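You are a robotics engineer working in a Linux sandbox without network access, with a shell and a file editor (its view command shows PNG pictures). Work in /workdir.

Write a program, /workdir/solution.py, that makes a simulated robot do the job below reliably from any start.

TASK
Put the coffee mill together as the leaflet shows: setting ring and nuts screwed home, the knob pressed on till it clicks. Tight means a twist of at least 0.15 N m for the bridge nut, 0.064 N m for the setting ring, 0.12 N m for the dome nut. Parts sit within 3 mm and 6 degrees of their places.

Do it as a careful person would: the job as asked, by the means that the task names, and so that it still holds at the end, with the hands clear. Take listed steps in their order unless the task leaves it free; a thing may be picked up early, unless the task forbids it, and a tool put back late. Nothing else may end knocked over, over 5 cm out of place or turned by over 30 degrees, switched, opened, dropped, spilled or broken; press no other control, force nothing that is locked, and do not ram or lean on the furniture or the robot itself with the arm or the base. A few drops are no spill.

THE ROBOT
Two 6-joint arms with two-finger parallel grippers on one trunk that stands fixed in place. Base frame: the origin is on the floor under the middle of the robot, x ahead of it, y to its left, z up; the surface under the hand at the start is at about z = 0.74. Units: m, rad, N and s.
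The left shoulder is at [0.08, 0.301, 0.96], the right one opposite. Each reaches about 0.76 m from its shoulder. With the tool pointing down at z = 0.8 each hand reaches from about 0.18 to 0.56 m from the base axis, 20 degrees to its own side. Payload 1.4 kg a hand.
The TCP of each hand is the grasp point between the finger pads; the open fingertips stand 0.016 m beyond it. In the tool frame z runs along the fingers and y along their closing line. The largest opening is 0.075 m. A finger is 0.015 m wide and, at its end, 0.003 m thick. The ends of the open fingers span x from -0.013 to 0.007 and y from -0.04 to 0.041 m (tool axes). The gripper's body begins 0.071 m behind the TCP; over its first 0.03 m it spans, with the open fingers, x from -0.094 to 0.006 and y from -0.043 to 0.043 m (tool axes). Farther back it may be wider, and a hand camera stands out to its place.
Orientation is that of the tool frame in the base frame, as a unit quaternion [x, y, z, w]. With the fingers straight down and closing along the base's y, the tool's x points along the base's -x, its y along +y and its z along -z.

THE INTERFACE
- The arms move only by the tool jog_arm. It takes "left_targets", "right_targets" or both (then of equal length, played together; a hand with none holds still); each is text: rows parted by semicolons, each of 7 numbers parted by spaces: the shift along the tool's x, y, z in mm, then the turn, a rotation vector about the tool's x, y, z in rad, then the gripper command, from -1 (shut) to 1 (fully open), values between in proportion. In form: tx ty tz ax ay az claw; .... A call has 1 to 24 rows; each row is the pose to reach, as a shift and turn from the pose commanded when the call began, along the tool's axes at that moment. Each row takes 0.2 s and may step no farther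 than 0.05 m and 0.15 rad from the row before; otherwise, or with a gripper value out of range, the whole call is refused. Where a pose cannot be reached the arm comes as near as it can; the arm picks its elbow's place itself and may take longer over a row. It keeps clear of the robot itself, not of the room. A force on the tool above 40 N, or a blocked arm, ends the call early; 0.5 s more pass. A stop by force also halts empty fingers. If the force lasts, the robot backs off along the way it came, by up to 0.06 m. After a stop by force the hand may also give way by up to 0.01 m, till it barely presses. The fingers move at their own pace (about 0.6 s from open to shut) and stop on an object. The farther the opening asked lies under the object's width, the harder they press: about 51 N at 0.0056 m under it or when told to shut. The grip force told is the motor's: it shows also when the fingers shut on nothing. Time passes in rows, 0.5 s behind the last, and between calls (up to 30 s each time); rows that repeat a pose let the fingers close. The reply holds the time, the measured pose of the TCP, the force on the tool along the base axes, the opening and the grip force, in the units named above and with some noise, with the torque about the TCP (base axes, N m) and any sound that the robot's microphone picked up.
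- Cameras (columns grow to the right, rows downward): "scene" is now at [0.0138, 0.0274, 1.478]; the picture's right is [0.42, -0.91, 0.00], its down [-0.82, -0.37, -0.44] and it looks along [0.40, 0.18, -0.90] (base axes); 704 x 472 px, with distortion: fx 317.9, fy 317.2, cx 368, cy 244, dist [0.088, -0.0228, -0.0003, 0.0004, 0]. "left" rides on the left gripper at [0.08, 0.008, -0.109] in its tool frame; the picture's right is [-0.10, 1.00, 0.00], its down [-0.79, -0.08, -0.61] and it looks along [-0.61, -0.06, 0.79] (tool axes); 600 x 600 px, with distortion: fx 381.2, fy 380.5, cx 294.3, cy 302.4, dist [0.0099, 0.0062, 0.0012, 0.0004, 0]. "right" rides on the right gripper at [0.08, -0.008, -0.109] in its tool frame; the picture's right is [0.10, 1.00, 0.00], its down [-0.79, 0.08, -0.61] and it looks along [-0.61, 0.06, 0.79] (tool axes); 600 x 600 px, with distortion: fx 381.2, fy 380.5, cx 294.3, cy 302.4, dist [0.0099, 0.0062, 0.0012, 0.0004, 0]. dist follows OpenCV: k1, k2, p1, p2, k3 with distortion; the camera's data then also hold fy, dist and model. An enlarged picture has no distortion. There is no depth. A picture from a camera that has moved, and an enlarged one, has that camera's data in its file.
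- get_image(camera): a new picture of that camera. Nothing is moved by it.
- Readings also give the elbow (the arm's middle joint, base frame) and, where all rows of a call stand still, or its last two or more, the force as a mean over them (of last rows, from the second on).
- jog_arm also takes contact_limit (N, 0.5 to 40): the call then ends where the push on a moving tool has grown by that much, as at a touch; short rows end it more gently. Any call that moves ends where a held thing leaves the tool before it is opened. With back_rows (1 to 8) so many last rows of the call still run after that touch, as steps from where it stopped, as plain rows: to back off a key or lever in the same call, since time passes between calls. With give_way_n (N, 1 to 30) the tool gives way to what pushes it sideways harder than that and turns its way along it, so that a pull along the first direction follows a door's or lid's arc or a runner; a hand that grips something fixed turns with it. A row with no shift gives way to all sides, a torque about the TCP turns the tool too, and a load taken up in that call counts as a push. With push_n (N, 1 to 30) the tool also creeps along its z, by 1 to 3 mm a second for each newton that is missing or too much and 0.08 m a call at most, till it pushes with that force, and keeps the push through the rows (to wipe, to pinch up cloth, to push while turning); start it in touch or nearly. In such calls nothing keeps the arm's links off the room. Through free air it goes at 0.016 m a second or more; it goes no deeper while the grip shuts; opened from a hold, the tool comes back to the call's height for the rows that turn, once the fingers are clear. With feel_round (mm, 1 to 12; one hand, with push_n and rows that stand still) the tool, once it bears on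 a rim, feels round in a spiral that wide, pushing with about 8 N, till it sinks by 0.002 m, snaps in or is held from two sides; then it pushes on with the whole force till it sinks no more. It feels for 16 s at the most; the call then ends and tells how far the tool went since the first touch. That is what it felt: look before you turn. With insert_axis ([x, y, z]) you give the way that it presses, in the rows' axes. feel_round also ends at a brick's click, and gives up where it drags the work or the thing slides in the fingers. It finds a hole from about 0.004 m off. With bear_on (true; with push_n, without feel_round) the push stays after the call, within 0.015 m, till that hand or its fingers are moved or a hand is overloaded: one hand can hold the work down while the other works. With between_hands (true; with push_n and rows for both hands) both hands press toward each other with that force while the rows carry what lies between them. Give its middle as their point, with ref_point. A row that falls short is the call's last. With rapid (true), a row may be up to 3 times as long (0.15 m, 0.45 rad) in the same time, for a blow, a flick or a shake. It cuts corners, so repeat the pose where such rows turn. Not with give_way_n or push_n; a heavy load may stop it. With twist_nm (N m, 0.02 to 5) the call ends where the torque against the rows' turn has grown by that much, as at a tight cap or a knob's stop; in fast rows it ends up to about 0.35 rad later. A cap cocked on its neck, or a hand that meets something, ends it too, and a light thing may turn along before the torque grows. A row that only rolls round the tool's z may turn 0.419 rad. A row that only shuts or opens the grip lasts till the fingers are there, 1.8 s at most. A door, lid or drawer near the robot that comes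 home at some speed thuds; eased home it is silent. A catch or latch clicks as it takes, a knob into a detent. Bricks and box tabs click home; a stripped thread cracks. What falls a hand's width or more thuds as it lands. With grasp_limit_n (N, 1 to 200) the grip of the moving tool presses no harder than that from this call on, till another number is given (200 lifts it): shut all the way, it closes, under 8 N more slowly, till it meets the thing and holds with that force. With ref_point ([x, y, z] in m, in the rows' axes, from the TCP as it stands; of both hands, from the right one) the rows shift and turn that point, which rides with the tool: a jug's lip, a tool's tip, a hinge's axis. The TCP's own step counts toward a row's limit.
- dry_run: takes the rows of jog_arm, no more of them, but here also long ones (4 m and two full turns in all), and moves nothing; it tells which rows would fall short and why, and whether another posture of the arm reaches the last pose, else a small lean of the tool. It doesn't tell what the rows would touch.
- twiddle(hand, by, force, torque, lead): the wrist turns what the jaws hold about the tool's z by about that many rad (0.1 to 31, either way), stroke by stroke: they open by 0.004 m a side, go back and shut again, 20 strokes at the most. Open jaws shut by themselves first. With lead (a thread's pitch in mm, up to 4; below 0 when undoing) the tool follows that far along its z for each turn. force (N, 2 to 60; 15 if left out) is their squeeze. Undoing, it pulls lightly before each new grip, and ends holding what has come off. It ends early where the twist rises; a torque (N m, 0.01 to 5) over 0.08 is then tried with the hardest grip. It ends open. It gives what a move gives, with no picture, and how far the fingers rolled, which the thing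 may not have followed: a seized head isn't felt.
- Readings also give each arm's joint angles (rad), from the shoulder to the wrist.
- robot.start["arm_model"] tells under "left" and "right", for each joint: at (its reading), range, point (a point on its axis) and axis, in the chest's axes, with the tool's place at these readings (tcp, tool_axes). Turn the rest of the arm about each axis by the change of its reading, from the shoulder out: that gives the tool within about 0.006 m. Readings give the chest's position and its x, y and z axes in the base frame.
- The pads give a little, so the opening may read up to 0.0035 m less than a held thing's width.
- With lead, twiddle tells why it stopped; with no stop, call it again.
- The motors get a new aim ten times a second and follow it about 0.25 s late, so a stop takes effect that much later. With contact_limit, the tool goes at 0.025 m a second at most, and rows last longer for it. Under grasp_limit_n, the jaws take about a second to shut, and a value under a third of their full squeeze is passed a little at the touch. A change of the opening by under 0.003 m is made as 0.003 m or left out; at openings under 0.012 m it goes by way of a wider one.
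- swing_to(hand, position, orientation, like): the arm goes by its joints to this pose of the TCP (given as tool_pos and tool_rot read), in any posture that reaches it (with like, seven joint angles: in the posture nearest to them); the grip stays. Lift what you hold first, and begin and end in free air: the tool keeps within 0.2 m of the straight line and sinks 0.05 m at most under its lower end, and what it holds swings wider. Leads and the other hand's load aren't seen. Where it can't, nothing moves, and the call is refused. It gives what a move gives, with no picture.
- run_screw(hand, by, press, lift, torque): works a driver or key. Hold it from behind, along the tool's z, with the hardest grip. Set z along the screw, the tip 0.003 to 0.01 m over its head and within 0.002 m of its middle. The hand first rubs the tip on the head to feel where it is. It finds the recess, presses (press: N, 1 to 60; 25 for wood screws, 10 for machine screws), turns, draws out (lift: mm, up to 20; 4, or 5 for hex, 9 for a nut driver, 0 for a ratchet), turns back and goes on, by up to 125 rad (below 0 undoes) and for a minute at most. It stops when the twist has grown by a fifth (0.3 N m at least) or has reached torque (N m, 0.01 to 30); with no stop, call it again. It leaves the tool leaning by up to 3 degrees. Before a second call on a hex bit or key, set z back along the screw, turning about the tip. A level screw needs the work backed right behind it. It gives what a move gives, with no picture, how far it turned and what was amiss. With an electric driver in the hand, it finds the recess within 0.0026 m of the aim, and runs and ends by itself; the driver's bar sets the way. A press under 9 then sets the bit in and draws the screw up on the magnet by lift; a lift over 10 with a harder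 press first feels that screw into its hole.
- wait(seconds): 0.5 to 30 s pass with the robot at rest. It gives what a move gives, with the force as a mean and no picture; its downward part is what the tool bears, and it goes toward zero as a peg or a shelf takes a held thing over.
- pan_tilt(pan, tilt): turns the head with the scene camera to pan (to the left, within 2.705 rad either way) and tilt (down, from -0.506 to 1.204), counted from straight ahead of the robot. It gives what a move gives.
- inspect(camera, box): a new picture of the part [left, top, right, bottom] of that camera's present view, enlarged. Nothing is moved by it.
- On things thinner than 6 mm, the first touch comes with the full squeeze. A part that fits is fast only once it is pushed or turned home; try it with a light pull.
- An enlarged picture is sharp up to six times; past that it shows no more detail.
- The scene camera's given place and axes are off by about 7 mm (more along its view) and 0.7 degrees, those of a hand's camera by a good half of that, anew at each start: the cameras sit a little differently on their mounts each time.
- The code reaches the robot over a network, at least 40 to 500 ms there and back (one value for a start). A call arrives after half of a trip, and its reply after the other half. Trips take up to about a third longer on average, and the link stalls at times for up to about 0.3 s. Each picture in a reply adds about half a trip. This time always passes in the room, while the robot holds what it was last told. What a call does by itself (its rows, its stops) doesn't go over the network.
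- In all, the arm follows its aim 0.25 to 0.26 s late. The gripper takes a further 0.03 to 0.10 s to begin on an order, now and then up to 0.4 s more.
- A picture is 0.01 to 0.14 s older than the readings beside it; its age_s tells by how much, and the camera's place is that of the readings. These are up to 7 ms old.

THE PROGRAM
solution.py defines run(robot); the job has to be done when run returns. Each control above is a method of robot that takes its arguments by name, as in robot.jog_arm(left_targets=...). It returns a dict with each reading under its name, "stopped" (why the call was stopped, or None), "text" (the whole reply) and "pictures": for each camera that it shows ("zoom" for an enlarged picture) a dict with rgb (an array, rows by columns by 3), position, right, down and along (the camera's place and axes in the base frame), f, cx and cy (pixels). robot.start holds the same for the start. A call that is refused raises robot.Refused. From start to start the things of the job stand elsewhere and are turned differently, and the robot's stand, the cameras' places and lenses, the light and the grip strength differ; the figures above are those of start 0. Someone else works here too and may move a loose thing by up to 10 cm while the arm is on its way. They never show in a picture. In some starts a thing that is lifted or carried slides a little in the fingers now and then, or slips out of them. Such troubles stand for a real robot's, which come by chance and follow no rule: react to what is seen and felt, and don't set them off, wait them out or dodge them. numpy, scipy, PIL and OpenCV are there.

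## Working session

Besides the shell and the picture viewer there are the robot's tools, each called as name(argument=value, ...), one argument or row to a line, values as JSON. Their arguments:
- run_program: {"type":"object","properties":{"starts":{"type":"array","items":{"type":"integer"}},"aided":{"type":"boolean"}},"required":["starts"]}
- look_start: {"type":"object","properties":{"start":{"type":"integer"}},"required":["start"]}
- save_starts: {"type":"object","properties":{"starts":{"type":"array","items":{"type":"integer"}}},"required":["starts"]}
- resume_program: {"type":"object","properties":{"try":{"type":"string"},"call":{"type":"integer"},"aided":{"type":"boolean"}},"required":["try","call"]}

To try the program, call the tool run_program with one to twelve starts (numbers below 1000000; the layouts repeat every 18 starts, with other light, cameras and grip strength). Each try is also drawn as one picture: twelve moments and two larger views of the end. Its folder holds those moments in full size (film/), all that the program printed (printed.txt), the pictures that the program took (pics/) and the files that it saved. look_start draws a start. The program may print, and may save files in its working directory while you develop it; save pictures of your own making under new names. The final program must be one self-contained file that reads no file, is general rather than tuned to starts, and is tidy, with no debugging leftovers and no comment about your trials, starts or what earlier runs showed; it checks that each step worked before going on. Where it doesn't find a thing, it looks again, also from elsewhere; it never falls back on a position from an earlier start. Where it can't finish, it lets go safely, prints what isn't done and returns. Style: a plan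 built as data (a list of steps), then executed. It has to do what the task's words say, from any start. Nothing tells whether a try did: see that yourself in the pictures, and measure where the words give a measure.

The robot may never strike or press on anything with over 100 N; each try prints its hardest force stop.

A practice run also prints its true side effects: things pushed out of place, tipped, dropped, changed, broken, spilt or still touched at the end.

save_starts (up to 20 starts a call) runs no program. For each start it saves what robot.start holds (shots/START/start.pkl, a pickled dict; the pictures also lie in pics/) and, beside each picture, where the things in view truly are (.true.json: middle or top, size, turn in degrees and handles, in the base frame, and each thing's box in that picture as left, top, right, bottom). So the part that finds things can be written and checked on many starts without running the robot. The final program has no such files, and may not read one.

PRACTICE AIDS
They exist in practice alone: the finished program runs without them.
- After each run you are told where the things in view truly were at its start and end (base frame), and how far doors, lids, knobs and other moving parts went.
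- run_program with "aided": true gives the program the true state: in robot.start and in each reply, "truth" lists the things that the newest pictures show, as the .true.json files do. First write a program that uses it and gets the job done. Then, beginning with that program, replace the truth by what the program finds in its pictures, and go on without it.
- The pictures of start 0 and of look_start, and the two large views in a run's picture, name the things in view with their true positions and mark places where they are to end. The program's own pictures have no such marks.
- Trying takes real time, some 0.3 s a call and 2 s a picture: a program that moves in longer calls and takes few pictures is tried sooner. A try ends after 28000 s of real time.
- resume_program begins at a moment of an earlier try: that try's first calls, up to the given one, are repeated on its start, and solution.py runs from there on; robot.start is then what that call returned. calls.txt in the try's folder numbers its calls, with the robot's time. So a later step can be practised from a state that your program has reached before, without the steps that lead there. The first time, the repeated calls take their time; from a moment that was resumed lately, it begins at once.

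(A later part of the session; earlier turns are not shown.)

```bash
cd /workdir && wc -l src/*.py && cat src/00_head.py src/10_geometry.py src/45_rest.py src/62_world.py
```

```text
    11 src/00_head.py
    84 src/10_geometry.py
    99 src/20_mesh.py
   184 src/30_view.py
    80 src/35_kinematics.py
    82 src/40_shapes.py
    48 src/42_hand.py
    36 src/45_rest.py
    96 src/50_belief.py
   131 src/55_match.py
    85 src/60_arm.py
   122 src/62_world.py
   193 src/65_rig.py
   114 src/70_eyes.py
   190 src/72_search.py
   108 src/75_holds.py
    89 src/77_route.py
   121 src/78_finder.py
   109 src/80_hands.py
   183 src/85_mill.py
   225 src/87_screw.py
  2390 total
import collections
import contextlib
import copy
import dataclasses
import functools
import itertools

import cv2
import numpy as np
from scipy.spatial import cKDTree
from scipy.spatial.transform import Rotation
# ---------------------------------------------------------------- rigid motions

MM = 0.001
UP = np.array([0.0, 0.0, 1.0])


def unit(v):
    v = np.asarray(v, float)
    return v / (np.linalg.norm(v, axis=-1, keepdims=True) + 1e-12)


def norm(v):
    return float(np.linalg.norm(v))


def skew(v):
    return np.array([[0, -v[2], v[1]], [v[2], 0, -v[0]], [-v[1], v[0], 0]])


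def rot(v):
    return cv2.Rodrigues(np.array(v, float))[0]


def rotvec(R):
    return Rotation.from_matrix(R).as_rotvec()


def pose(R=None, p=(0, 0, 0)):
    T = np.eye(4)
    if R is not None:
        T[:3, :3] = R
    T[:3, 3] = p
    return T


def shift(x=0.0, y=0.0, z=0.0):
    return pose(None, (x, y, z))


def turn(x=0.0, y=0.0, z=0.0):
    return pose(rot((x, y, z)))


def inv(T):
    return pose(T[:3, :3].T, -T[:3, :3].T @ T[:3, 3])


def apply(T, points):
    return np.asarray(points) @ T[:3, :3].T + T[:3, 3]


def nudged(T, d):
    """T shifted by d[:3] and turned about its own origin by d[3:], both in its parent's axes."""
    return pose(rot(d[3:]) @ T[:3, :3], T[:3, 3] + d[:3])


def gap(A, B):
    """The nudge that takes pose A to pose B."""
    return np.r_[B[:3, 3] - A[:3, 3], rotvec(B[:3, :3] @ A[:3, :3].T)]


def swing(a, b):
    """The least rotation that takes direction a to direction b."""
    axis = np.cross(a, b)
    if norm(axis) < 1e-9:
        axis = np.cross(a, (0.6, 0.8, 0.0)) * 1e-9
    return rot(axis / (norm(axis) + 1e-30) * np.arctan2(norm(axis), np.dot(a, b)))


def stood(T, goal, turned):
    """The goal; for a turned body, with the spin that it has at T."""
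    return pose(swing(T[:3, 2], goal[:3, 2]) @ T[:3, :3], goal[:3, 3]) if turned else goal


def angle(a, b):
    return float(np.arccos(np.clip(np.dot(unit(a), unit(b)), -1, 1)))


def yaw_of(T):
    return float(np.arctan2(T[1, 0], T[0, 0]))


def wrap(a, period=2 * np.pi):
    return (a + period / 2) % period - period / 2
# ---------------------------------------------------------------- how things lie

# The table's height, a board's thickness, and the height of the rests on a board.
TABLE, BOARD, REST = 0.74, 0.01, 0.009
# Turned things that can lie on their side, and by how much their axis is then off the vertical (degrees).
LYING = {'spindle': 96.8, 'bush': 90, 'bridge nut': 90, 'setting ring': 90, 'dome nut': 88, 'knob': 74, 'ring burr': 90}
UPENDED = ('ring burr', 'funnel', 'bush')
BOARDS = ('left board', 'right board')
FACING = (*BOARDS, 'leaflet')
ON_RESTS = ('bridge', 'crank', 'thrust washer', 'lock washer')


def lying(kind):
    """The pose of a thing on its side, with its middle over the origin."""
    T = turn(y=np.radians(LYING[kind]))
    T[:3, 3] = -apply(T, SHAPES[kind].centre)[0], 0, -apply(T, SHAPES[kind].corners)[:, 2].min()
    return T


def spun(T, count):
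    """The pose turned about its own z in even steps."""
    return np.array([T @ turn(z=2 * np.pi * k / count) for k in range(count)])


def postures(kind, downhill):
    """The ways in which a thing may rest: its turn, whether it leans off a step, and how unusual that is."""
    shape = SHAPES[kind]
    if not shape.turned:
        return [(T, False, 0.0) for T in spun(pose(), 44) if kind not in FACING or T[0, 1] > 0.6]
    standing = [(pose(), False, 0.0)] + [(turn(x=np.pi), False, 0.04)] * (kind in UPENDED)
    most = np.arcsin(min(BOARD / shape.high[0] * 1.2, 0.7))
    leaning = [(turn(*np.cross(UP, unit(downhill)) * tilt) @ T, True, odd + 0.03) for T, _, odd in standing
               for tilt in np.linspace(most, 0, 3, endpoint=False) if norm(downhill) and kind != 'spindle']
    sideways = [(T @ turn(y=np.radians(LYING[kind])), False, 0.03)
                for T in spun(pose(), 44 if kind == 'spindle' else 16) if kind in LYING]
    return standing + leaning + sideways
# ---------------------------------------------------------------- the things on the table

class Body:
    """A thing whose pose is kept within its parent: the room (None), the arm that holds it, or the case."""

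    def __init__(self, name, kind, belief):
        self.name, self.kind, self.belief = name, kind, belief
        self.shape = SHAPES[kind]
        self.cloud = self.shape.cloud()
        if kind in BOARDS:
            self.cloud = self.cloud[self.cloud[:, 2] > BOARD]
        self.parent, self.known = None, False

    def frame(self):
        return self.belief.follow(self.parent.frame() if self.parent else self.belief.fixed(pose()), self.name)

    @property
    def T(self):
        return self.frame().T

    @property
    def local(self):
        return self.belief.values[self.name]

    def put(self, T, doubt, parent=None):
        self.belief.put(self.name, T, doubt)
        self.parent, self.known = parent, True

    def hand_to(self, parent):
        frame = self.frame()
        self.belief.replace(self.name, frame.seen_from(parent.frame()) if parent else frame)
        self.parent = parent

    def respin(self, by):
        """Count the turn of a round body from elsewhere."""
        self.belief.values[self.name] = self.local @ turn(z=by)

    def sink(self, by):
        self.belief.values[self.name] = shift(z=-by) @ self.local

    def unsettle(self, shifts, turns, about=None):
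        """It may have moved by about this much (m, rad) along its parent's axes, turning about a point of its own."""
        point = self.local[:3, :3] @ (self.shape.centre if about is None else about)
        self.belief.blur(self.name, about_point(point, shifts, turns))

    def level_at(self, height, deviation=0.2 * MM):
        """It is known to stand upright at this height within its parent."""
        frame = self.belief.follow(self.belief.fixed(pose()), self.name)
        self.belief.observe(frame.J[2:5], np.r_[height - frame.T[2, 3], rotvec(swing(frame.T[:3, 2], UP))[:2]],
                            (deviation, 0.004, 0.004))


class World:
    """The arms, the things and the room between them."""

    def __init__(self, start):
        self.belief = Belief()
        self.arms = {hand: Arm(hand, start, self.belief) for hand in SIDES}
        self.bodies = {name: Body(name, name.rstrip(' 12'), self.belief) for name in NAMES}
        self.belief.put('scene camera', pose(), spread(5 * MM, 5 * MM, 9 * MM, [0.01] * 3))

    def __getitem__(self, name):
        return self.bodies[name]

    def other(self, arm):
        return next(other for other in self.arms.values() if other is not arm)

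    def known(self, *apart):
        return [body for body in self.bodies.values() if body.known and body not in apart]

    def floor(self, points, margin=0.002):
        """Height of the table or board under the points; a board counts from margin outside its edges."""
        height = np.full(points.shape[:-1], TABLE)
        for board in (self[name] for name in BOARDS if self[name].known):
            within = np.abs(apply(inv(board.local), points)[..., :2]) < board.shape.high[:2] + margin
            height[within.all(-1)] = TABLE + BOARD
        return height

    def keep_above_floor(self, body):
        """A body that seems sunk into the table or a board lies that much higher."""
        points = apply(body.T, body.shape.corners)
        sunk = (self.floor(points, -0.003) - points[:, 2]).max()
        if sunk > 0.0015 and body.kind not in FACING:
            self.belief.observe(body.frame().J[2:3], np.array([sunk]), [0.0015])
            body.unsettle(1.5 * MM, 0)

    def obstacles(self, arm, *apart, arms=True):
        """Points on all that an arm must keep clear of, other than the table and the boards' tops."""
        clouds = [apply(body.T, body.cloud) for body in self.known(arm and arm.load, *apart)]
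        clouds += [other.skin() for other in self.arms.values() if arms and other is not arm]
        edges = [np.linspace((PLATE.high[0], -0.45, z), (PLATE.high[0], 0.45, z), 60) for z in (0.81, 0.85, 0.893)]
        return np.vstack(clouds + edges)

    def headroom(self, tools, opening):
        """How far the fingers and the housings are above the table, for one tool pose or many."""
        rooms = []
        for corners in hand_corners(opening):
            points = corners @ np.swapaxes(tools[..., :3, :3], -1, -2) + tools[..., None, :3, 3]
            room = np.minimum(points[..., 2] - self.floor(points), box_distance(points, PLATE.low, PLATE.high) - 0.005)
            rooms.append(room.min(-1))
        return rooms

    def clearance(self, hand, T, opening, obstacles, floor=True):
        """The least gap around the fingers, and around the rest of the arm, with the tool at T."""
        fingers, rest = self.headroom(T, opening)
        fingers = fingers if floor else 1.0
        near = apply(inv(T), obstacles[((obstacles - apply(T, (0, 0, -0.09))) ** 2).sum(1) < 0.19 ** 2])
        fingers = finger_distance(near[near[:, 2] > -0.1], opening).min(initial=fingers)
        near = near[near[:, 2] < -0.03]
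        rest = min(box_distance(near, *box).min(initial=rest) for box in HOUSINGS)
        joints = skeleton(hand, inverse(hand, T))[1]
        for (radius, _), a, b in zip(LINKS[1:], joints[2:], joints[3:]):
            tall = obstacles[obstacles[:, 2] > min(a[2], b[2]) - 0.08] - a
            along = np.clip(tall @ (b - a) / norm(b - a) ** 2, 0, 1)
            rest = min(np.linalg.norm(tall - np.outer(along, b - a), axis=1).min(initial=1), b[2] - TABLE - BOARD,
                       rest + radius) - radius
        return fingers, rest

    def load_clearance(self, shape, T, obstacles):
        corners = apply(T, shape.corners)
        near = obstacles[((obstacles - apply(T, shape.centre)) ** 2).sum(1) < (shape.radius + 0.05) ** 2]
        return box_distance(apply(inv(T), near), shape.low, shape.high).min(initial=(corners[:, 2] - self.floor(corners)).min())
```

```bash
cd /workdir && cat src/60_arm.py src/65_rig.py
```

```text
# ---------------------------------------------------------------- an arm as it really stands

# How far a joint's command must run ahead of it before it moves (rad), how hard it then pulls (N m / rad),
# and how far it moves the tool (m / rad).
STICKING = np.array([3.8, 13.0, 7.5, 4.5, 6.3, 6.8]) * 1e-3
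STIFFNESS = np.array([80.0, 80.0, 80.0, 10.0, 10.0, 10.0])
LEVERS = np.array([0.4, 0.4, 0.35, 0.25, 0.17, 0.08])
DRIFT = spread([0.7 * MM] * 3, [0.003] * 3)


class Arm:
    """The readings of one arm, and its true pose as learnt from pictures.

    The joints are off by a constant, by their give under weight and by their play; what is left over drifts."""

    def __init__(self, hand, start, belief):
        self.hand, self.belief = hand, belief
        self.q = joint_angles(hand, start['arm_model'][hand]['at'])
        self.aim = forward(hand, self.q)
        self.lead = np.zeros(6)
        self.opening = self.asked = WIDEST
        self.load = self.grip = None
        self.mount = inv(self.aim) @ camera_pose(start['pictures'][hand])
        belief.put(hand + ' foot', shift(*foot(hand)), spread([3 * MM] * 3, [0.01] * 3))
        belief.put(hand + ' joints', np.r_[np.zeros(6), 1, 0.5, 4, 4, np.full(3, 3), np.full(6, -1.2)] * 1e-3,
                   spread([0.015] * 3, [0.035] * 3, 0.003, 0.003, 0.01, 0.01, [0.005] * 3, [0.0015] * 6))
        belief.put(hand + ' tool', pose(), spread([1.5 * MM] * 3, [0.008] * 3))
        belief.put(hand + ' drift', np.zeros(6), DRIFT)
        belief.put(hand + ' camera', self.mount, spread([3.5 * MM] * 3, [0.006] * 3))

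    def read(self, T):
        """Take note of a reading of the tool's pose."""
        q = inverse(self.hand, T)
        moved = norm((q - self.q) * LEVERS)
        if moved > 0.4 * MM:
            keep = np.exp(-moved / 0.12 - 0.1)
            self.belief.blur(self.hand + ' drift', DRIFT * (1 - keep ** 2), keep)
        self.q, self.lead = q, inverse(self.hand, self.aim) - q - self.sag(q)

    def sag(self, q):
        """How much farther the joints must be told to go to bear the load."""
        if not self.load:
            return np.zeros(6)
        mass, middle = MASSES.get(self.load.kind, (0.02, (0, 0, 0)))
        lever = forward(self.hand, q)[:3, :3] @ apply(self.load.local, np.array(middle) * MM)
        return jacobian(self.hand, q).T @ np.r_[UP, np.cross(lever, UP)] * mass * 9.81 / STIFFNESS

    def frame(self, q=None):
        """Where the tool truly is at these readings."""
        hand, belief = self.hand, self.belief
        q = self.q if q is None else q
        weight = weight_torques(hand, q)
        errors = np.c_[np.eye(6), np.diag(weight)[:, 1:5], np.diag(np.tanh(weight / 0.15))[:, 3:],
                       np.diag(np.clip(self.lead / STICKING * 1.3, -1, 1))]
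        q = q + errors @ belief.values[hand + ' joints']
        base = belief.follow(belief.fixed(pose()), hand + ' foot')
        frame = base @ (shift(*-foot(hand)) @ forward(hand, q))
        frame.J[:, belief.slots[hand + ' joints']] += jacobian(hand, q) @ errors
        frame = belief.follow(frame, hand + ' tool')
        frame.J[:, belief.slots[hand + ' drift']] += np.eye(6)
        return Frame(nudged(frame.T, belief.values[hand + ' drift']), frame.J)

    @property
    def T(self):
        return self.frame().T

    def camera(self):
        return self.belief.follow(self.frame(), self.hand + ' camera')

    def solve(self, T):
        """The readings at which the tool truly is at T."""
        q = inverse(self.hand, T)
        for _ in range(3):
            q = inverse(self.hand, nudged(forward(self.hand, q), gap(self.frame(q).T, T)))
        return q

    def solids(self, q=None, opening=None):
        """The hand and the links as they stand, or as they would at other readings."""
        q = self.q if q is None else q
        T, (_, points, _) = self.frame(q).T, skeleton(self.hand, q)
        links = [(shape, pose(swing(UP, unit(b - a)), a)) for (_, shape), a, b in zip(LINKS, points[1:], points[2:])]
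        return [(fingers_shape(opening or self.opening), T), (PALM, T), (SHELL, T), *links]

    def skin(self, q=None, opening=None):
        return np.vstack([apply(T, np.vstack([shape.skin[0], shape.corners])) for shape, T in self.solids(q, opening)])
# ---------------------------------------------------------------- driving the robot

class Trouble(Exception):
    """A step has not gone as it should."""


class Rig:
    """The robot's controls, with the joints' friction made up for."""

    def __init__(self, robot, world):
        self.robot, self.world = robot, world
        self.reply = robot.start
        self.heard = ''

    def call(self, control, **arguments):
        try:
            reply = getattr(self.robot, control)(**arguments)
        except self.robot.Refused as refusal:
            raise Trouble(f'{control} was refused: {refusal}') from refusal
        self.reply = reply
        self.heard += str(reply.get('heard', ''))
        self.take_readings()
        return reply

    def clicked(self):
        return 'snap' in self.heard or 'click' in self.heard

    def take_readings(self):
        for hand, arm in self.world.arms.items():
            told = forward(hand, joint_angles(hand, self.reply[hand + '_joint angles']))
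            arm.read(pose(told[:3, :3], self.reply[hand + '_tool_pos']))
            arm.opening = self.reply[hand + '_width']

    def anchor(self, arm):
        """Rows count from the robot's own aim, which it does not tell. Set that aim to where the arm stands."""
        aim = forward(arm.hand, arm.q + arm.sag(arm.q))
        with contextlib.suppress(Trouble):
            self.call('swing_to', hand=arm.hand, position=aim[:3, 3].tolist(), like=self.reply[arm.hand + '_joint angles'],
                      orientation=Rotation.from_matrix(aim[:3, :3]).as_quat().tolist())
            arm.aim = aim
            self.take_readings()

    def command(self, arm, aims, **options):
        """Play these commanded joint angles, a row each. Tells whether all were played."""
        rows = [arm.aim]
        for q in aims:
            aim = forward(arm.hand, q + arm.sag(q))
            step = gap(rows[-1], aim)
            count = int(max(norm(step[:3]) / 0.048, norm(step[3:]) / 0.146) / (3 if options.get('rapid') else 1)) + 1
            rows += [nudged(aim, step * ((k + 1) / count - 1)) for k in range(count)]
        for first in range(1, len(rows), 24):
            chunk = rows[first:first + 24]
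            steps = [inv(arm.aim) @ T for T in chunk]
            text = ';'.join(' '.join(f'{v:.5f}' for v in (*step[:3, 3] / MM, *rotvec(step[:3, :3]), arm.asked / WIDEST * 2 - 1))
                            for step in steps)
            reply = self.call('jog_arm', **{arm.hand + '_targets': text}, **options)
            whole = not reply['stopped'] and not any('out of reach' in key for key in reply)
            arm.aim = chunk[-1] if whole else forward(arm.hand, arm.q + arm.sag(arm.q))
            self.take_readings()
            if not whole:
                return False
        return True

    def follow(self, arm, path, pace=1.0, **options):
        """Move the joints through a path of readings, easing in and out."""
        path = np.vstack([arm.q, path])
        lengths = np.maximum(np.linalg.norm(np.diff(path, axis=0) * LEVERS, axis=1) / 0.035,
                             np.abs(np.diff(path, axis=0)).max(1) / 0.125) / pace
        along = np.r_[0, np.cumsum(lengths + 1e-9)]
        count = int(np.ceil(along[-1] + 1.5 * min(along[-1], 1.5)))
        speeds = np.minimum(np.minimum(np.arange(count), np.arange(count)[::-1]) + 1, 3)
        marks = np.cumsum(speeds) / speeds.sum() * along[-1]
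        rows = np.array([np.interp(marks, along, joint) for joint in path.T]).T
        aims, lead, last = [], np.clip(arm.lead, -STICKING / 2, STICKING / 2), arm.q
        for q in rows:
            moves = np.abs(q - last) > 0.0018
            lead = np.where(moves, np.sign(q - last) * STICKING, lead)
            last = np.where(moves, q, last)
            aims.append(last + lead)
        return self.command(arm, aims, **options)

    def nudge(self, arm, change):
        """Turn the joints by a little, first taking up their friction."""
        way = np.sign(change) * (np.abs(change) > 0.001)
        lead = np.where(way, way * np.maximum(way * arm.lead, 0.7 * STICKING) + 0.8 * change,
                        np.clip(arm.lead, -STICKING / 2, STICKING / 2))
        return self.command(arm, [arm.q + lead])

    def settle(self, arm, goal, point=pose(), tolerances=(0.55 * MM, 0.55 * MM, 1.3 * MM, 0.017, 0.017, 0.025)):
        """Bring a frame that rides with the tool to the goal. The wrist does the finest part of it."""
        weights = 1 / np.array(tolerances)
        for _ in range(7):
            T = arm.T
            miss = gap(T @ point, goal) * weights
            if np.abs(miss).max() < 1:
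                return True
            J = jacobian(arm.hand, arm.q)
            J[:3] -= skew((T @ point - T)[:3, 3]) @ J[3:]
            J = J * weights[:, None]
            for reluctance in ((60, 1e4, 1e4, 30, 30, 30), (20, 20, 20, 10, 10, 10)):
                change = np.linalg.solve(J.T @ J + spread(reluctance), J.T @ miss)
                if np.abs(miss - J @ change).max() < 0.75:
                    break
            self.nudge(arm, change)
        return False

    def glide(self, arm, *goals, pace=0.6, **options):
        """Move the tool in straight lines."""
        path, T = [], arm.T
        for goal in goals:
            step = gap(T, goal)
            count = int(max(norm(step[:3]) / 0.012, norm(step[3:]) / 0.1)) + 1
            path += [arm.solve(nudged(T, step * (k + 1) / count)) for k in range(count)]
            T = goal
        return self.follow(arm, np.clip(path, *LIMITS.T), pace, **options)

    def press(self, arm, force, rest=None, rows=3):
        """Lean on what the tool touches with this force (N), from where it stands or from the readings rest."""
        rest = arm.q if rest is None else rest
        torques = jacobian(arm.hand, rest)[:3].T @ force
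        aim, last = rest + torques / STIFFNESS + STICKING * np.tanh(torques / STIFFNESS / STICKING), arm.q + arm.lead
        return self.command(arm, np.linspace(last, aim, rows + 1)[1:])

    def relax(self, arm):
        """Stop leaning on anything."""
        self.command(arm, np.linspace(arm.q + arm.lead, arm.q, 3)[1:])

    def grip(self, arm, opening, squeeze=200, relaxed=False):
        """Set the fingers' opening, or shut them with that force."""
        if relaxed:
            self.relax(arm)
        arm.asked = min(opening, WIDEST)
        self.command(arm, [arm.q + arm.lead], grasp_limit_n=squeeze)

    def travel(self, arm, q, opening=None):
        """Go to these readings by a free way: straight if that is clear, else over the top."""
        world, hand = self.world, arm.hand
        self.anchor(arm)
        obstacles = world.obstacles(arm)
        error = inv(forward(hand, arm.q)) @ arm.T, inv(forward(hand, q)) @ arm.frame(q).T
        wide = max(arm.opening, opening or 0)

        def room(q, share):
            T = forward(hand, q) @ nudged(error[0], gap(*error) * share)
            gaps = world.clearance(hand, T, wide, obstacles)
            return min(*gaps, world.load_clearance(arm.load.shape, T @ arm.load.local, obstacles) if arm.load else 1)

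        def shortfall(path):
            steps = [np.linspace(a, b, int(np.abs((b - a) * LEVERS).sum() / 0.015) + 2)[1:] for a, b in zip(path, path[1:])]
            steps = np.vstack(steps)
            ends = np.minimum(*(np.abs((steps - end) * LEVERS).sum(1) * 0.2 + least
                                for end, least in zip((path[0], path[-1]), at_ends)))
            worst = 0.0
            for k in np.argsort(np.abs(np.arange(len(steps)) - len(steps) / 2)):
                worst = max(worst, min(0.025, ends[k]) - room(steps[k], k / len(steps)))
                if worst >= best[0]:
                    break
            return worst

        at_ends = room(arm.q, 0) - 0.002, room(q, 1) - 0.002
        best = (0.02, None)
        for path in self.ways(hand, arm.q, q):
            best = min(best, (shortfall(path), path), key=lambda item: item[0])
            if best[0] <= 0:
                break
        if best[0] > 0.012:
            raise Trouble(f'no free way for the {hand} arm')
        arm.asked = arm.asked if opening is None else min(opening, WIDEST)
        if not self.follow(arm, best[1][1:], 0.8 if arm.load else 1.1):
            raise Trouble(f'the {hand} arm was stopped on its way')

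    @staticmethod
    def ways(hand, start, end):
        """Paths between two sets of joint angles, from the most direct to the most cautious."""
        def raised(q, height, inward):
            T = forward(hand, q)
            out = unit((T[:3, 3] - foot(hand)) * (1, 1, 0))
            T[:3, 3] += UP * max(height - T[2, 3], 0) - out * inward
            lifted = inverse(hand, T)
            return np.clip(lifted, LIMITS[:, 0] + 0.06, LIMITS[:, 1] - 0.06)

        yield [start, end]
        for inward in (0.0, 0.07, 0.15):
            for height in (0.84, 0.89, 0.94, 0.99, 1.04):
                up, over = raised(start, height, inward), raised(end, height, inward)
                yield [start, up, over, end]
                yield [start, raised(start, height, 0), up, np.r_[over[0], up[1:]], over, raised(end, height, 0), end]

    def park(self, arm):
        """Fold an arm away to its own side, out of the head's view."""
        q = np.array([-SIDES[arm.hand] * 1.6, 0.35, 1.4, 1.3, 0.0, 0.0])
        if np.abs(q - arm.q).max() > 0.1:
            self.travel(arm, q)
```

```bash
cd /workdir && cat src/70_eyes.py src/78_finder.py src/80_hands.py
```

```text
# ---------------------------------------------------------------- looking

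class Eyes:
    """Takes pictures and lets the belief learn from them."""

    def __init__(self, rig):
        self.rig, self.world, self.belief = rig, rig.world, rig.world.belief
        self.whole = {camera: View(picture) for camera, picture in rig.robot.start['pictures'].items()}

    def camera(self, view):
        if view.camera == 'scene':
            return self.belief.follow(self.belief.fixed(view.told), 'scene camera')
        return self.world.arms[view.camera].camera()

    def picture(self, camera, points=None, least=150):
        """A new picture, enlarged around the points if any are given."""
        whole, robot = self.whole[camera], self.rig.robot
        whole.camera = camera
        if points is None:
            view = View(robot.get_image(camera=camera)['pictures'][camera])
        else:
            whole.T = self.camera(whole).T
            pixels = np.clip(whole.project(points), 0, whole.size)
            aspect = whole.size / whole.size[0]
            half = min(max((np.ptp(pixels, axis=0) / aspect).max() * 0.55 + 12, least / 2), whole.size[0] / 2) * aspect
            middle = np.clip((pixels.min(0) + pixels.max(0)) / 2, half, whole.size - half)
            view = View(robot.inspect(camera=camera, box=np.r_[middle - half, middle + half].astype(int).tolist())
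                        ['pictures']['zoom'])
        view.camera, whole.told = camera, view.told
        if camera != 'scene':
            arm = self.world.arms[camera]
            arm.read(view.told @ inv(arm.mount))
        view.T = self.camera(view).T
        return view

    def mosaic(self, points, f=1600.0):
        """One sharp picture from the head of all that lies around the points, put together from enlarged ones."""
        whole = self.whole['scene']
        pixels, size = np.clip(whole.project(points), 1, whole.size - 1), whole.size * whole.f / f
        low = np.minimum(pixels.min(0), whole.size - size)
        high = np.maximum(pixels.max(0) - size, low)
        corners = itertools.product(*map(np.linspace, low, high, np.ceil((high - low) / size / 0.9).astype(int) + 1))
        boxes = [np.r_[at, at + size].astype(int).tolist() for at in corners
                 if ((pixels >= at) & (pixels <= at + size)).all(1).any()]
        tiles = [self.rig.robot.inspect(camera='scene', box=box)['pictures']['zoom'] for box in boxes]
        view = stitched(tiles, f)
        view.camera = 'scene'
        view.T = self.camera(view).T
        return view

    def blinds(self, view):
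        """The parts of the robot that may hide something in a view."""
        solids = [(PLATE, pose())]
        for hand, arm in self.world.arms.items():
            solids += arm.solids()[:2 if hand == view.camera else None]
        return solids

    def in_the_way(self, view, body, blinds):
        back = inv(view.T)
        return [(shape, back @ T) for shape, T in blinds + [(other.shape, other.T) for other in self.world.known(body)]]

    def share_shown(self, view, body, blinds):
        """How much of a body is within a view and not hidden by anything else."""
        points = apply(inv(view.T) @ body.T, body.shape.skin[0][::4])
        return np.mean(view.within(view.pixels(points)) & ~hidden(points, self.in_the_way(view, body, blinds), 0.004))

    def fit(self, view, body, blinds):
        frame = body.frame().seen_from(self.camera(view))
        return frame, match(view, body.shape, frame.T, self.belief.doubt(frame), self.in_the_way(view, body, blinds))

    def measure(self, view, body, blinds, least=0.4):
        """Fit a body to a view and learn from it. Returns the fit if it was good."""
        frame, fit = self.fit(view, body, blinds)
        if fit is None or fit.quality < least or fit.surprise > 30:
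            return None
        self.belief.learn(frame.J, fit.information, fit.pull)
        view.T = self.camera(view).T
        return fit

    def follow_slide(self, view, body, pinch):
        """Allow for a slide in the fingers if the picture is explained clearly better by one."""
        blinds, before = self.blinds(view), self.belief.P.copy()
        merits = []
        for shifts, turns in ((0, 0), ((2.5 * MM, 0.3 * MM, 2.5 * MM), (0.02, 0.1, 0.02))):
            body.unsettle(shifts, turns, pinch)
            fit = self.fit(view, body, blinds)[1]
            merits.append(fit.merit() if fit else -1)
        if merits[1] < merits[0] + 0.06:
            self.belief.P = before

    def take_in(self, view, apart=()):
        """Learn from all known things that show in a view. Returns the good fits by body."""
        blinds, shown = self.blinds(view), []
        for body in self.world.known(self.world['leaflet'], *apart):
            pixels = view.project(apply(body.T, body.shape.skin[0]))
            pixels = pixels[view.within(pixels)]
            if len(pixels) > (8 if body.kind in BOARDS else 60):
                shown.append((body.kind in BOARDS, -np.ptp(pixels, axis=0).sum() * len(pixels), body.name))
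        fits = {self.world[name]: self.measure(view, self.world[name], blinds) for _, _, name in sorted(shown)}
        return {body: fit for body, fit in fits.items() if fit}

    def look(self, arm, *bodies):
        """Look at these bodies with a hand's camera. Returns the good fits by body."""
        points = np.vstack([apply(body.T, body.shape.corners) for body in bodies]) if bodies else None
        return self.take_in(self.picture(arm.hand, points, 200))

    def find_fingers(self, arm):
        """Learn from the fingers' outline how the hand's camera really sits."""
        tips = [(x, y, z) for x in (-0.02, 0.007) for y in (-arm.opening / 2, arm.opening / 2) for z in (-0.02, TIP)]
        view = self.picture(arm.hand, apply(arm.T, tips), 230)
        frame = arm.frame().seen_from(arm.camera())
        fit = match(view, fingers_shape(arm.opening), frame.T, self.belief.doubt(frame), [(PALM, frame.T @ shift(z=0.012))])
        if fit and fit.quality > 0.25:
            self.belief.learn(frame.J, fit.information, fit.pull)
# ---------------------------------------------------------------- looking for things

class Lost(Trouble):
    """A body is not where it was thought to be."""

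    def __init__(self, body, how):
        super().__init__(f'the {body.name} {how}')
        self.body = body


def table_grid(step):
    return np.array([(*spot, TABLE) for spot in itertools.product(*map(np.arange, *WORKPLACE + step / 2, (step, step)))])


class Finder:
    """Looks for things with the head, and with the hands where the head does not see them."""

    def __init__(self, rig, eyes):
        self.rig, self.eyes, self.world = rig, eyes, rig.world

    def missing(self):
        """The things that are not known, in the order in which they are best looked for."""
        return sorted((body for body in self.world.bodies.values() if not body.known), key=lambda body: -body.shape.radius)

    def search(self, view):
        """Learn from all that is known in a view, forget what should show in it and does not, and look for the rest."""
        fits, blinds = self.eyes.take_in(view), self.eyes.blinds(view)
        for body in self.world.known(*fits):
            if not body.parent and body.kind != 'leaflet' and self.eyes.share_shown(view, body, blinds) > 0.8:
                body.known = False
        search = Search(self.eyes, view)
        for body in self.missing():
            if body.kind not in FACING or body.kind in BOARDS and view.camera == 'scene':
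                search.find(body)

    def survey(self):
        """Look over the whole table with the head."""
        rig, eyes, leaflet = self.rig, self.eyes, self.world['leaflet']
        for arm in self.world.arms.values():
            if not arm.load:
                rig.park(arm)
        rig.call('pan_tilt', pan=0.15, tilt=1.05)
        whole = eyes.picture('scene')
        if not (leaflet.known and eyes.measure(whole, leaflet, eyes.blinds(whole))):
            leaflet.known = False
            Search(eyes, whole).find(leaflet)
        self.search(eyes.mosaic(table_grid(0.02)))

    def view_of(self, arm, point, distance, azimuths=np.arange(24) * np.pi / 12):
        """Move a hand so that its camera looks at a point from one of these sides. Returns its picture, or None."""
        world = self.world
        solids = [(body.shape, body.T) for body in world.known() if norm(apply(body.T, body.shape.centre) - point) > 0.03]
        cameras = [shift(*point) @ turn(z=azimuth) @ turn(y=slant) @ shift(z=distance) @ DOWN @ turn(z=np.pi / 2 + roll)
                   for azimuth in azimuths for slant in (0.4, 0.65, 0.9, 1.1) for roll in (np.pi - 0.4, np.pi, np.pi + 0.4)]
        cameras = [T for T in cameras if not hidden(apply(inv(T), [point]), [(s, inv(T) @ at) for s, at in solids])[0]]
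        if not cameras:
            return None
        grip = types.SimpleNamespace(tool=inv(arm.mount), opening=WIDEST, back=-0.02, cost=0.0)
        holds = Holds(world, arm, Station(cameras, 0 * UP), [grip], world.obstacles(arm, arms=False))
        if (at := holds.best()) is None:
            return None
        self.rig.park(world.other(arm))
        self.rig.travel(arm, arm.solve(holds.tools[at]), WIDEST)
        return self.eyes.picture(arm.hand)

    def seek(self, body):
        """Find a body: from the head, then with a hand wherever the head's view is blocked, then all over."""
        world, eyes = self.world, self.eyes
        if not body.known:
            self.survey()
        if body.known:
            return
        head, spots = inv(eyes.whole['scene'].told), table_grid(0.015)
        solids = [(other.shape, head @ other.T) for other in world.known() if other.kind not in FACING]
        wanted = 0.05 + hidden(apply(head, spots), solids) * (cKDTree(world.obstacles(None, arms=False)).query(spots)[0] > 0.012)
        near = cKDTree(spots).query_ball_point(spots, 0.13)
        for _ in range(9):
            k = np.argmax([wanted[each].sum() for each in near])
            spot = np.average(spots[near[k]], 0, wanted[near[k]] ** 2)
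            wanted[near[k]] *= 0.1
            arm = min(world.arms.values(), key=lambda arm: norm(foot(arm.hand) - spot) + bool(arm.load))
            if not world.other(arm).load and (view := self.view_of(arm, spot + UP * 0.015, 0.25)):
                self.search(view)
            if body.known:
                return
        raise Trouble(f'the {body.name} is nowhere to be seen')

    def confirm(self, arm, body):
        """Look closely at a body with a hand that is over it. Tells whether it lies about as was thought."""
        eyes, before = self.eyes, body.T
        wide = eyes.picture(arm.hand)
        seen = body in eyes.take_in(wide)
        view = eyes.picture(arm.hand, apply(body.T, body.shape.corners), 200)
        fit = eyes.take_in(view).get(body)
        if body.shape.turned and not body.parent and (seen or fit):
            search = Search(eyes, view, by_colour=False)
            find = search.best(body, [view.project(apply(body.T, body.shape.centre))])
            if find.merit > max(fit.quality + 0.04 if fit else 0, 0.5):
                search.adopt(body, find)
        elif not (seen or fit):
            body.known = False
            Search(eyes, wide).find(body)
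        if not body.known:
            raise Lost(body, 'is not where it was')
        moved = gap(*(T @ shift(*body.shape.centre) for T in (stood(body.T, before, body.shape.turned), body.T)))
        return norm(moved[:3]) < 0.007 and abs(moved[2]) < 0.004 and norm(moved[3:]) < 0.1

    def face_case(self):
        """From above the case looks the same when turned half round. See from the sides where its opening is."""
        eyes, case, votes = self.eyes, self.world['case'], []
        for arm in reversed(self.world.arms.values()):
            sides = yaw_of(case.T) + np.add.outer((-np.pi / 2, np.pi / 2), (-0.6, -0.3, 0, 0.3, 0.6)).ravel()
            view = self.view_of(arm, apply(case.T, (0, 0, 0.04)), 0.26, sides)
            if view and case in eyes.take_in(view):
                view = eyes.picture(arm.hand, apply(case.T, case.shape.corners))
                eyes.take_in(view)
                votes.append(preference(view, case.shape, [inv(view.T) @ case.T @ turn(z=half) for half in (0, np.pi)],
                                        eyes.in_the_way(view, case, eyes.blinds(view))))
        if abs(sum(votes)) < 0.1:
            raise Lost(case, 'does not show its opening')
        case.respin(np.pi * (sum(votes) < 0))
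# ---------------------------------------------------------------- taking up and putting down

ROUGH = (1.2 * MM, 1.2 * MM, 3 * MM, 0.025, 0.025, 0.025)


class Hands:
    """Moves things about, watching them all the way."""

    def __init__(self, rig, eyes):
        self.rig, self.eyes, self.world, self.belief = rig, eyes, rig.world, rig.world.belief

    def take(self, arm, body, grip, tool, squeeze=40):
        """Close the fingers on a body, with the tool at about this pose."""
        rig, eyes = self.rig, self.eyes
        if body.shape.turned:
            body.respin(yaw_of(inv(body.T) @ tool @ inv(grip.tool)))
        rig.park(self.other(arm))
        rig.travel(arm, arm.solve(tool @ shift(z=-grip.back)), grip.opening)
        if body not in eyes.look(arm):
            raise Lost(body, 'is not where it was')
        for back in (grip.back, grip.back - 0.016):
            rig.glide(arm, body.T @ grip.tool @ shift(z=-back))
            eyes.look(arm, body)
        rig.settle(arm, body.T @ grip.tool @ shift(z=-back), tolerances=ROUGH)
        rig.glide(arm, body.T @ grip.tool @ shift(z=-0.001), pace=0.3)
        eyes.look(arm, body)
        rig.settle(arm, body.T @ grip.tool, tolerances=(1.1 * MM, 1.1 * MM, 0.7 * MM, 0.025, 0.025, 0.025))
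        rig.grip(arm, 0.0, squeeze)
        if not -0.0045 < arm.opening - grip.width < 0.003:
            rig.grip(arm, grip.opening)
            rig.glide(arm, arm.T @ shift(z=-grip.back))
            raise Lost(body, 'is not between the fingers')
        body.hand_to(arm)
        arm.load, arm.grip = body, grip
        body.unsettle((0.3 * MM, 1.5 * MM, 0.3 * MM), (0.04, 0.012, 0.04), grip.place[:3, 3])
        self.between_pads(body, grip)
        if body.kind == 'funnel':
            body.unsettle(0.5 * MM, 0.1, grip.place[:3, 3])

    def between_pads(self, body, grip):
        """The pads centre what they hold, and square up its flat or straight sides."""
        place = self.belief.follow(self.belief.fixed(pose()), body.name) @ grip.place
        axes = place.T[:3, {'knob': [], 'bridge': [2], 'crank': [2]}.get(body.kind, [0, 2])].T
        self.belief.observe(np.vstack([place.J[1], np.cross(axes, (0, 1, 0)) @ place.J[3:]]),
                            -np.r_[place.T[1, 3], axes[:, 1]], [0.25 * MM] + [0.015] * len(axes))

    def watch(self, arm, least=300):
        """Look at what an arm holds and at what is around it. The body may have slid in the fingers, or out."""
        body, eyes = arm.load, self.eyes
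        if arm.opening < arm.grip.width * 0.5 - 0.001:
            body.hand_to(None)
            arm.load = None
            raise Lost(body, 'has slipped out of the fingers')
        view = eyes.picture(arm.hand, apply(body.T, body.shape.corners), least)
        eyes.follow_slide(view, body, arm.grip.place[:3, 3])
        return eyes.take_in(view)

    def lift(self, arm, height):
        self.rig.glide(arm, shift(z=height) @ arm.T, pace=0.4)
        arm.load.unsettle(0.2 * MM, 0.015, arm.grip.place[:3, 3])
        self.watch(arm, 200)

    def carry(self, arm, T):
        """Bring the held body to about this pose."""
        try:
            self.rig.travel(arm, arm.solve(T @ inv(arm.load.local)))
        finally:
            self.watch(arm, 600)

    def hold_at(self, arm, station):
        """The best of a station's poses for what an arm holds."""
        body, grip = arm.load, copy.copy(arm.grip)
        grip.tool = inv(body.local)
        holds = Holds(self.world, arm, station, [grip], self.world.obstacles(arm, arms=False))
        at = holds.best()
        if at is None:
            raise Trouble(f'the {body.name} cannot be put there as it is held')
        return station.poses[at[0]]

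    def let_go(self, arm, parent=None, fall=0.0):
        body, grip = arm.load, arm.grip
        body.hand_to(parent)
        arm.load = None
        self.rig.grip(arm, grip.opening)
        body.sink(fall)
        body.unsettle((0.7 * MM, 0.7 * MM, 1.5 * MM), 0.03)
        self.rig.glide(arm, arm.T @ shift(z=-grip.back), pace=0.4)

    def put_down(self, arm, station):
        rig, body = self.rig, arm.load
        goal = self.hold_at(arm, station)
        self.carry(arm, shift(*station.way) @ goal)
        for height, pace in ((0.004, 0.4), (-0.002, 0.15)):
            rig.glide(arm, shift(z=height) @ goal @ inv(body.local), pace=pace)
        self.let_go(arm)
        if goal[2, 2] > 0.99 and body.kind != 'crank':
            body.level_at(goal[2, 3])
        self.eyes.look(arm, body)

    def fetch(self, body, station):
        """Get hold of a body in a way that will do at the station, changing hands or grips if need be."""
        for _ in range(5):
            arm, grip, tool, stop = route(self.world, body, station)
            self.take(arm, body, grip, tool)
            self.lift(arm, 0.025)
            if stop is station:
                return arm
            self.put_down(arm, stop)
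        raise Trouble(f'no good hold on the {body.name}')
```

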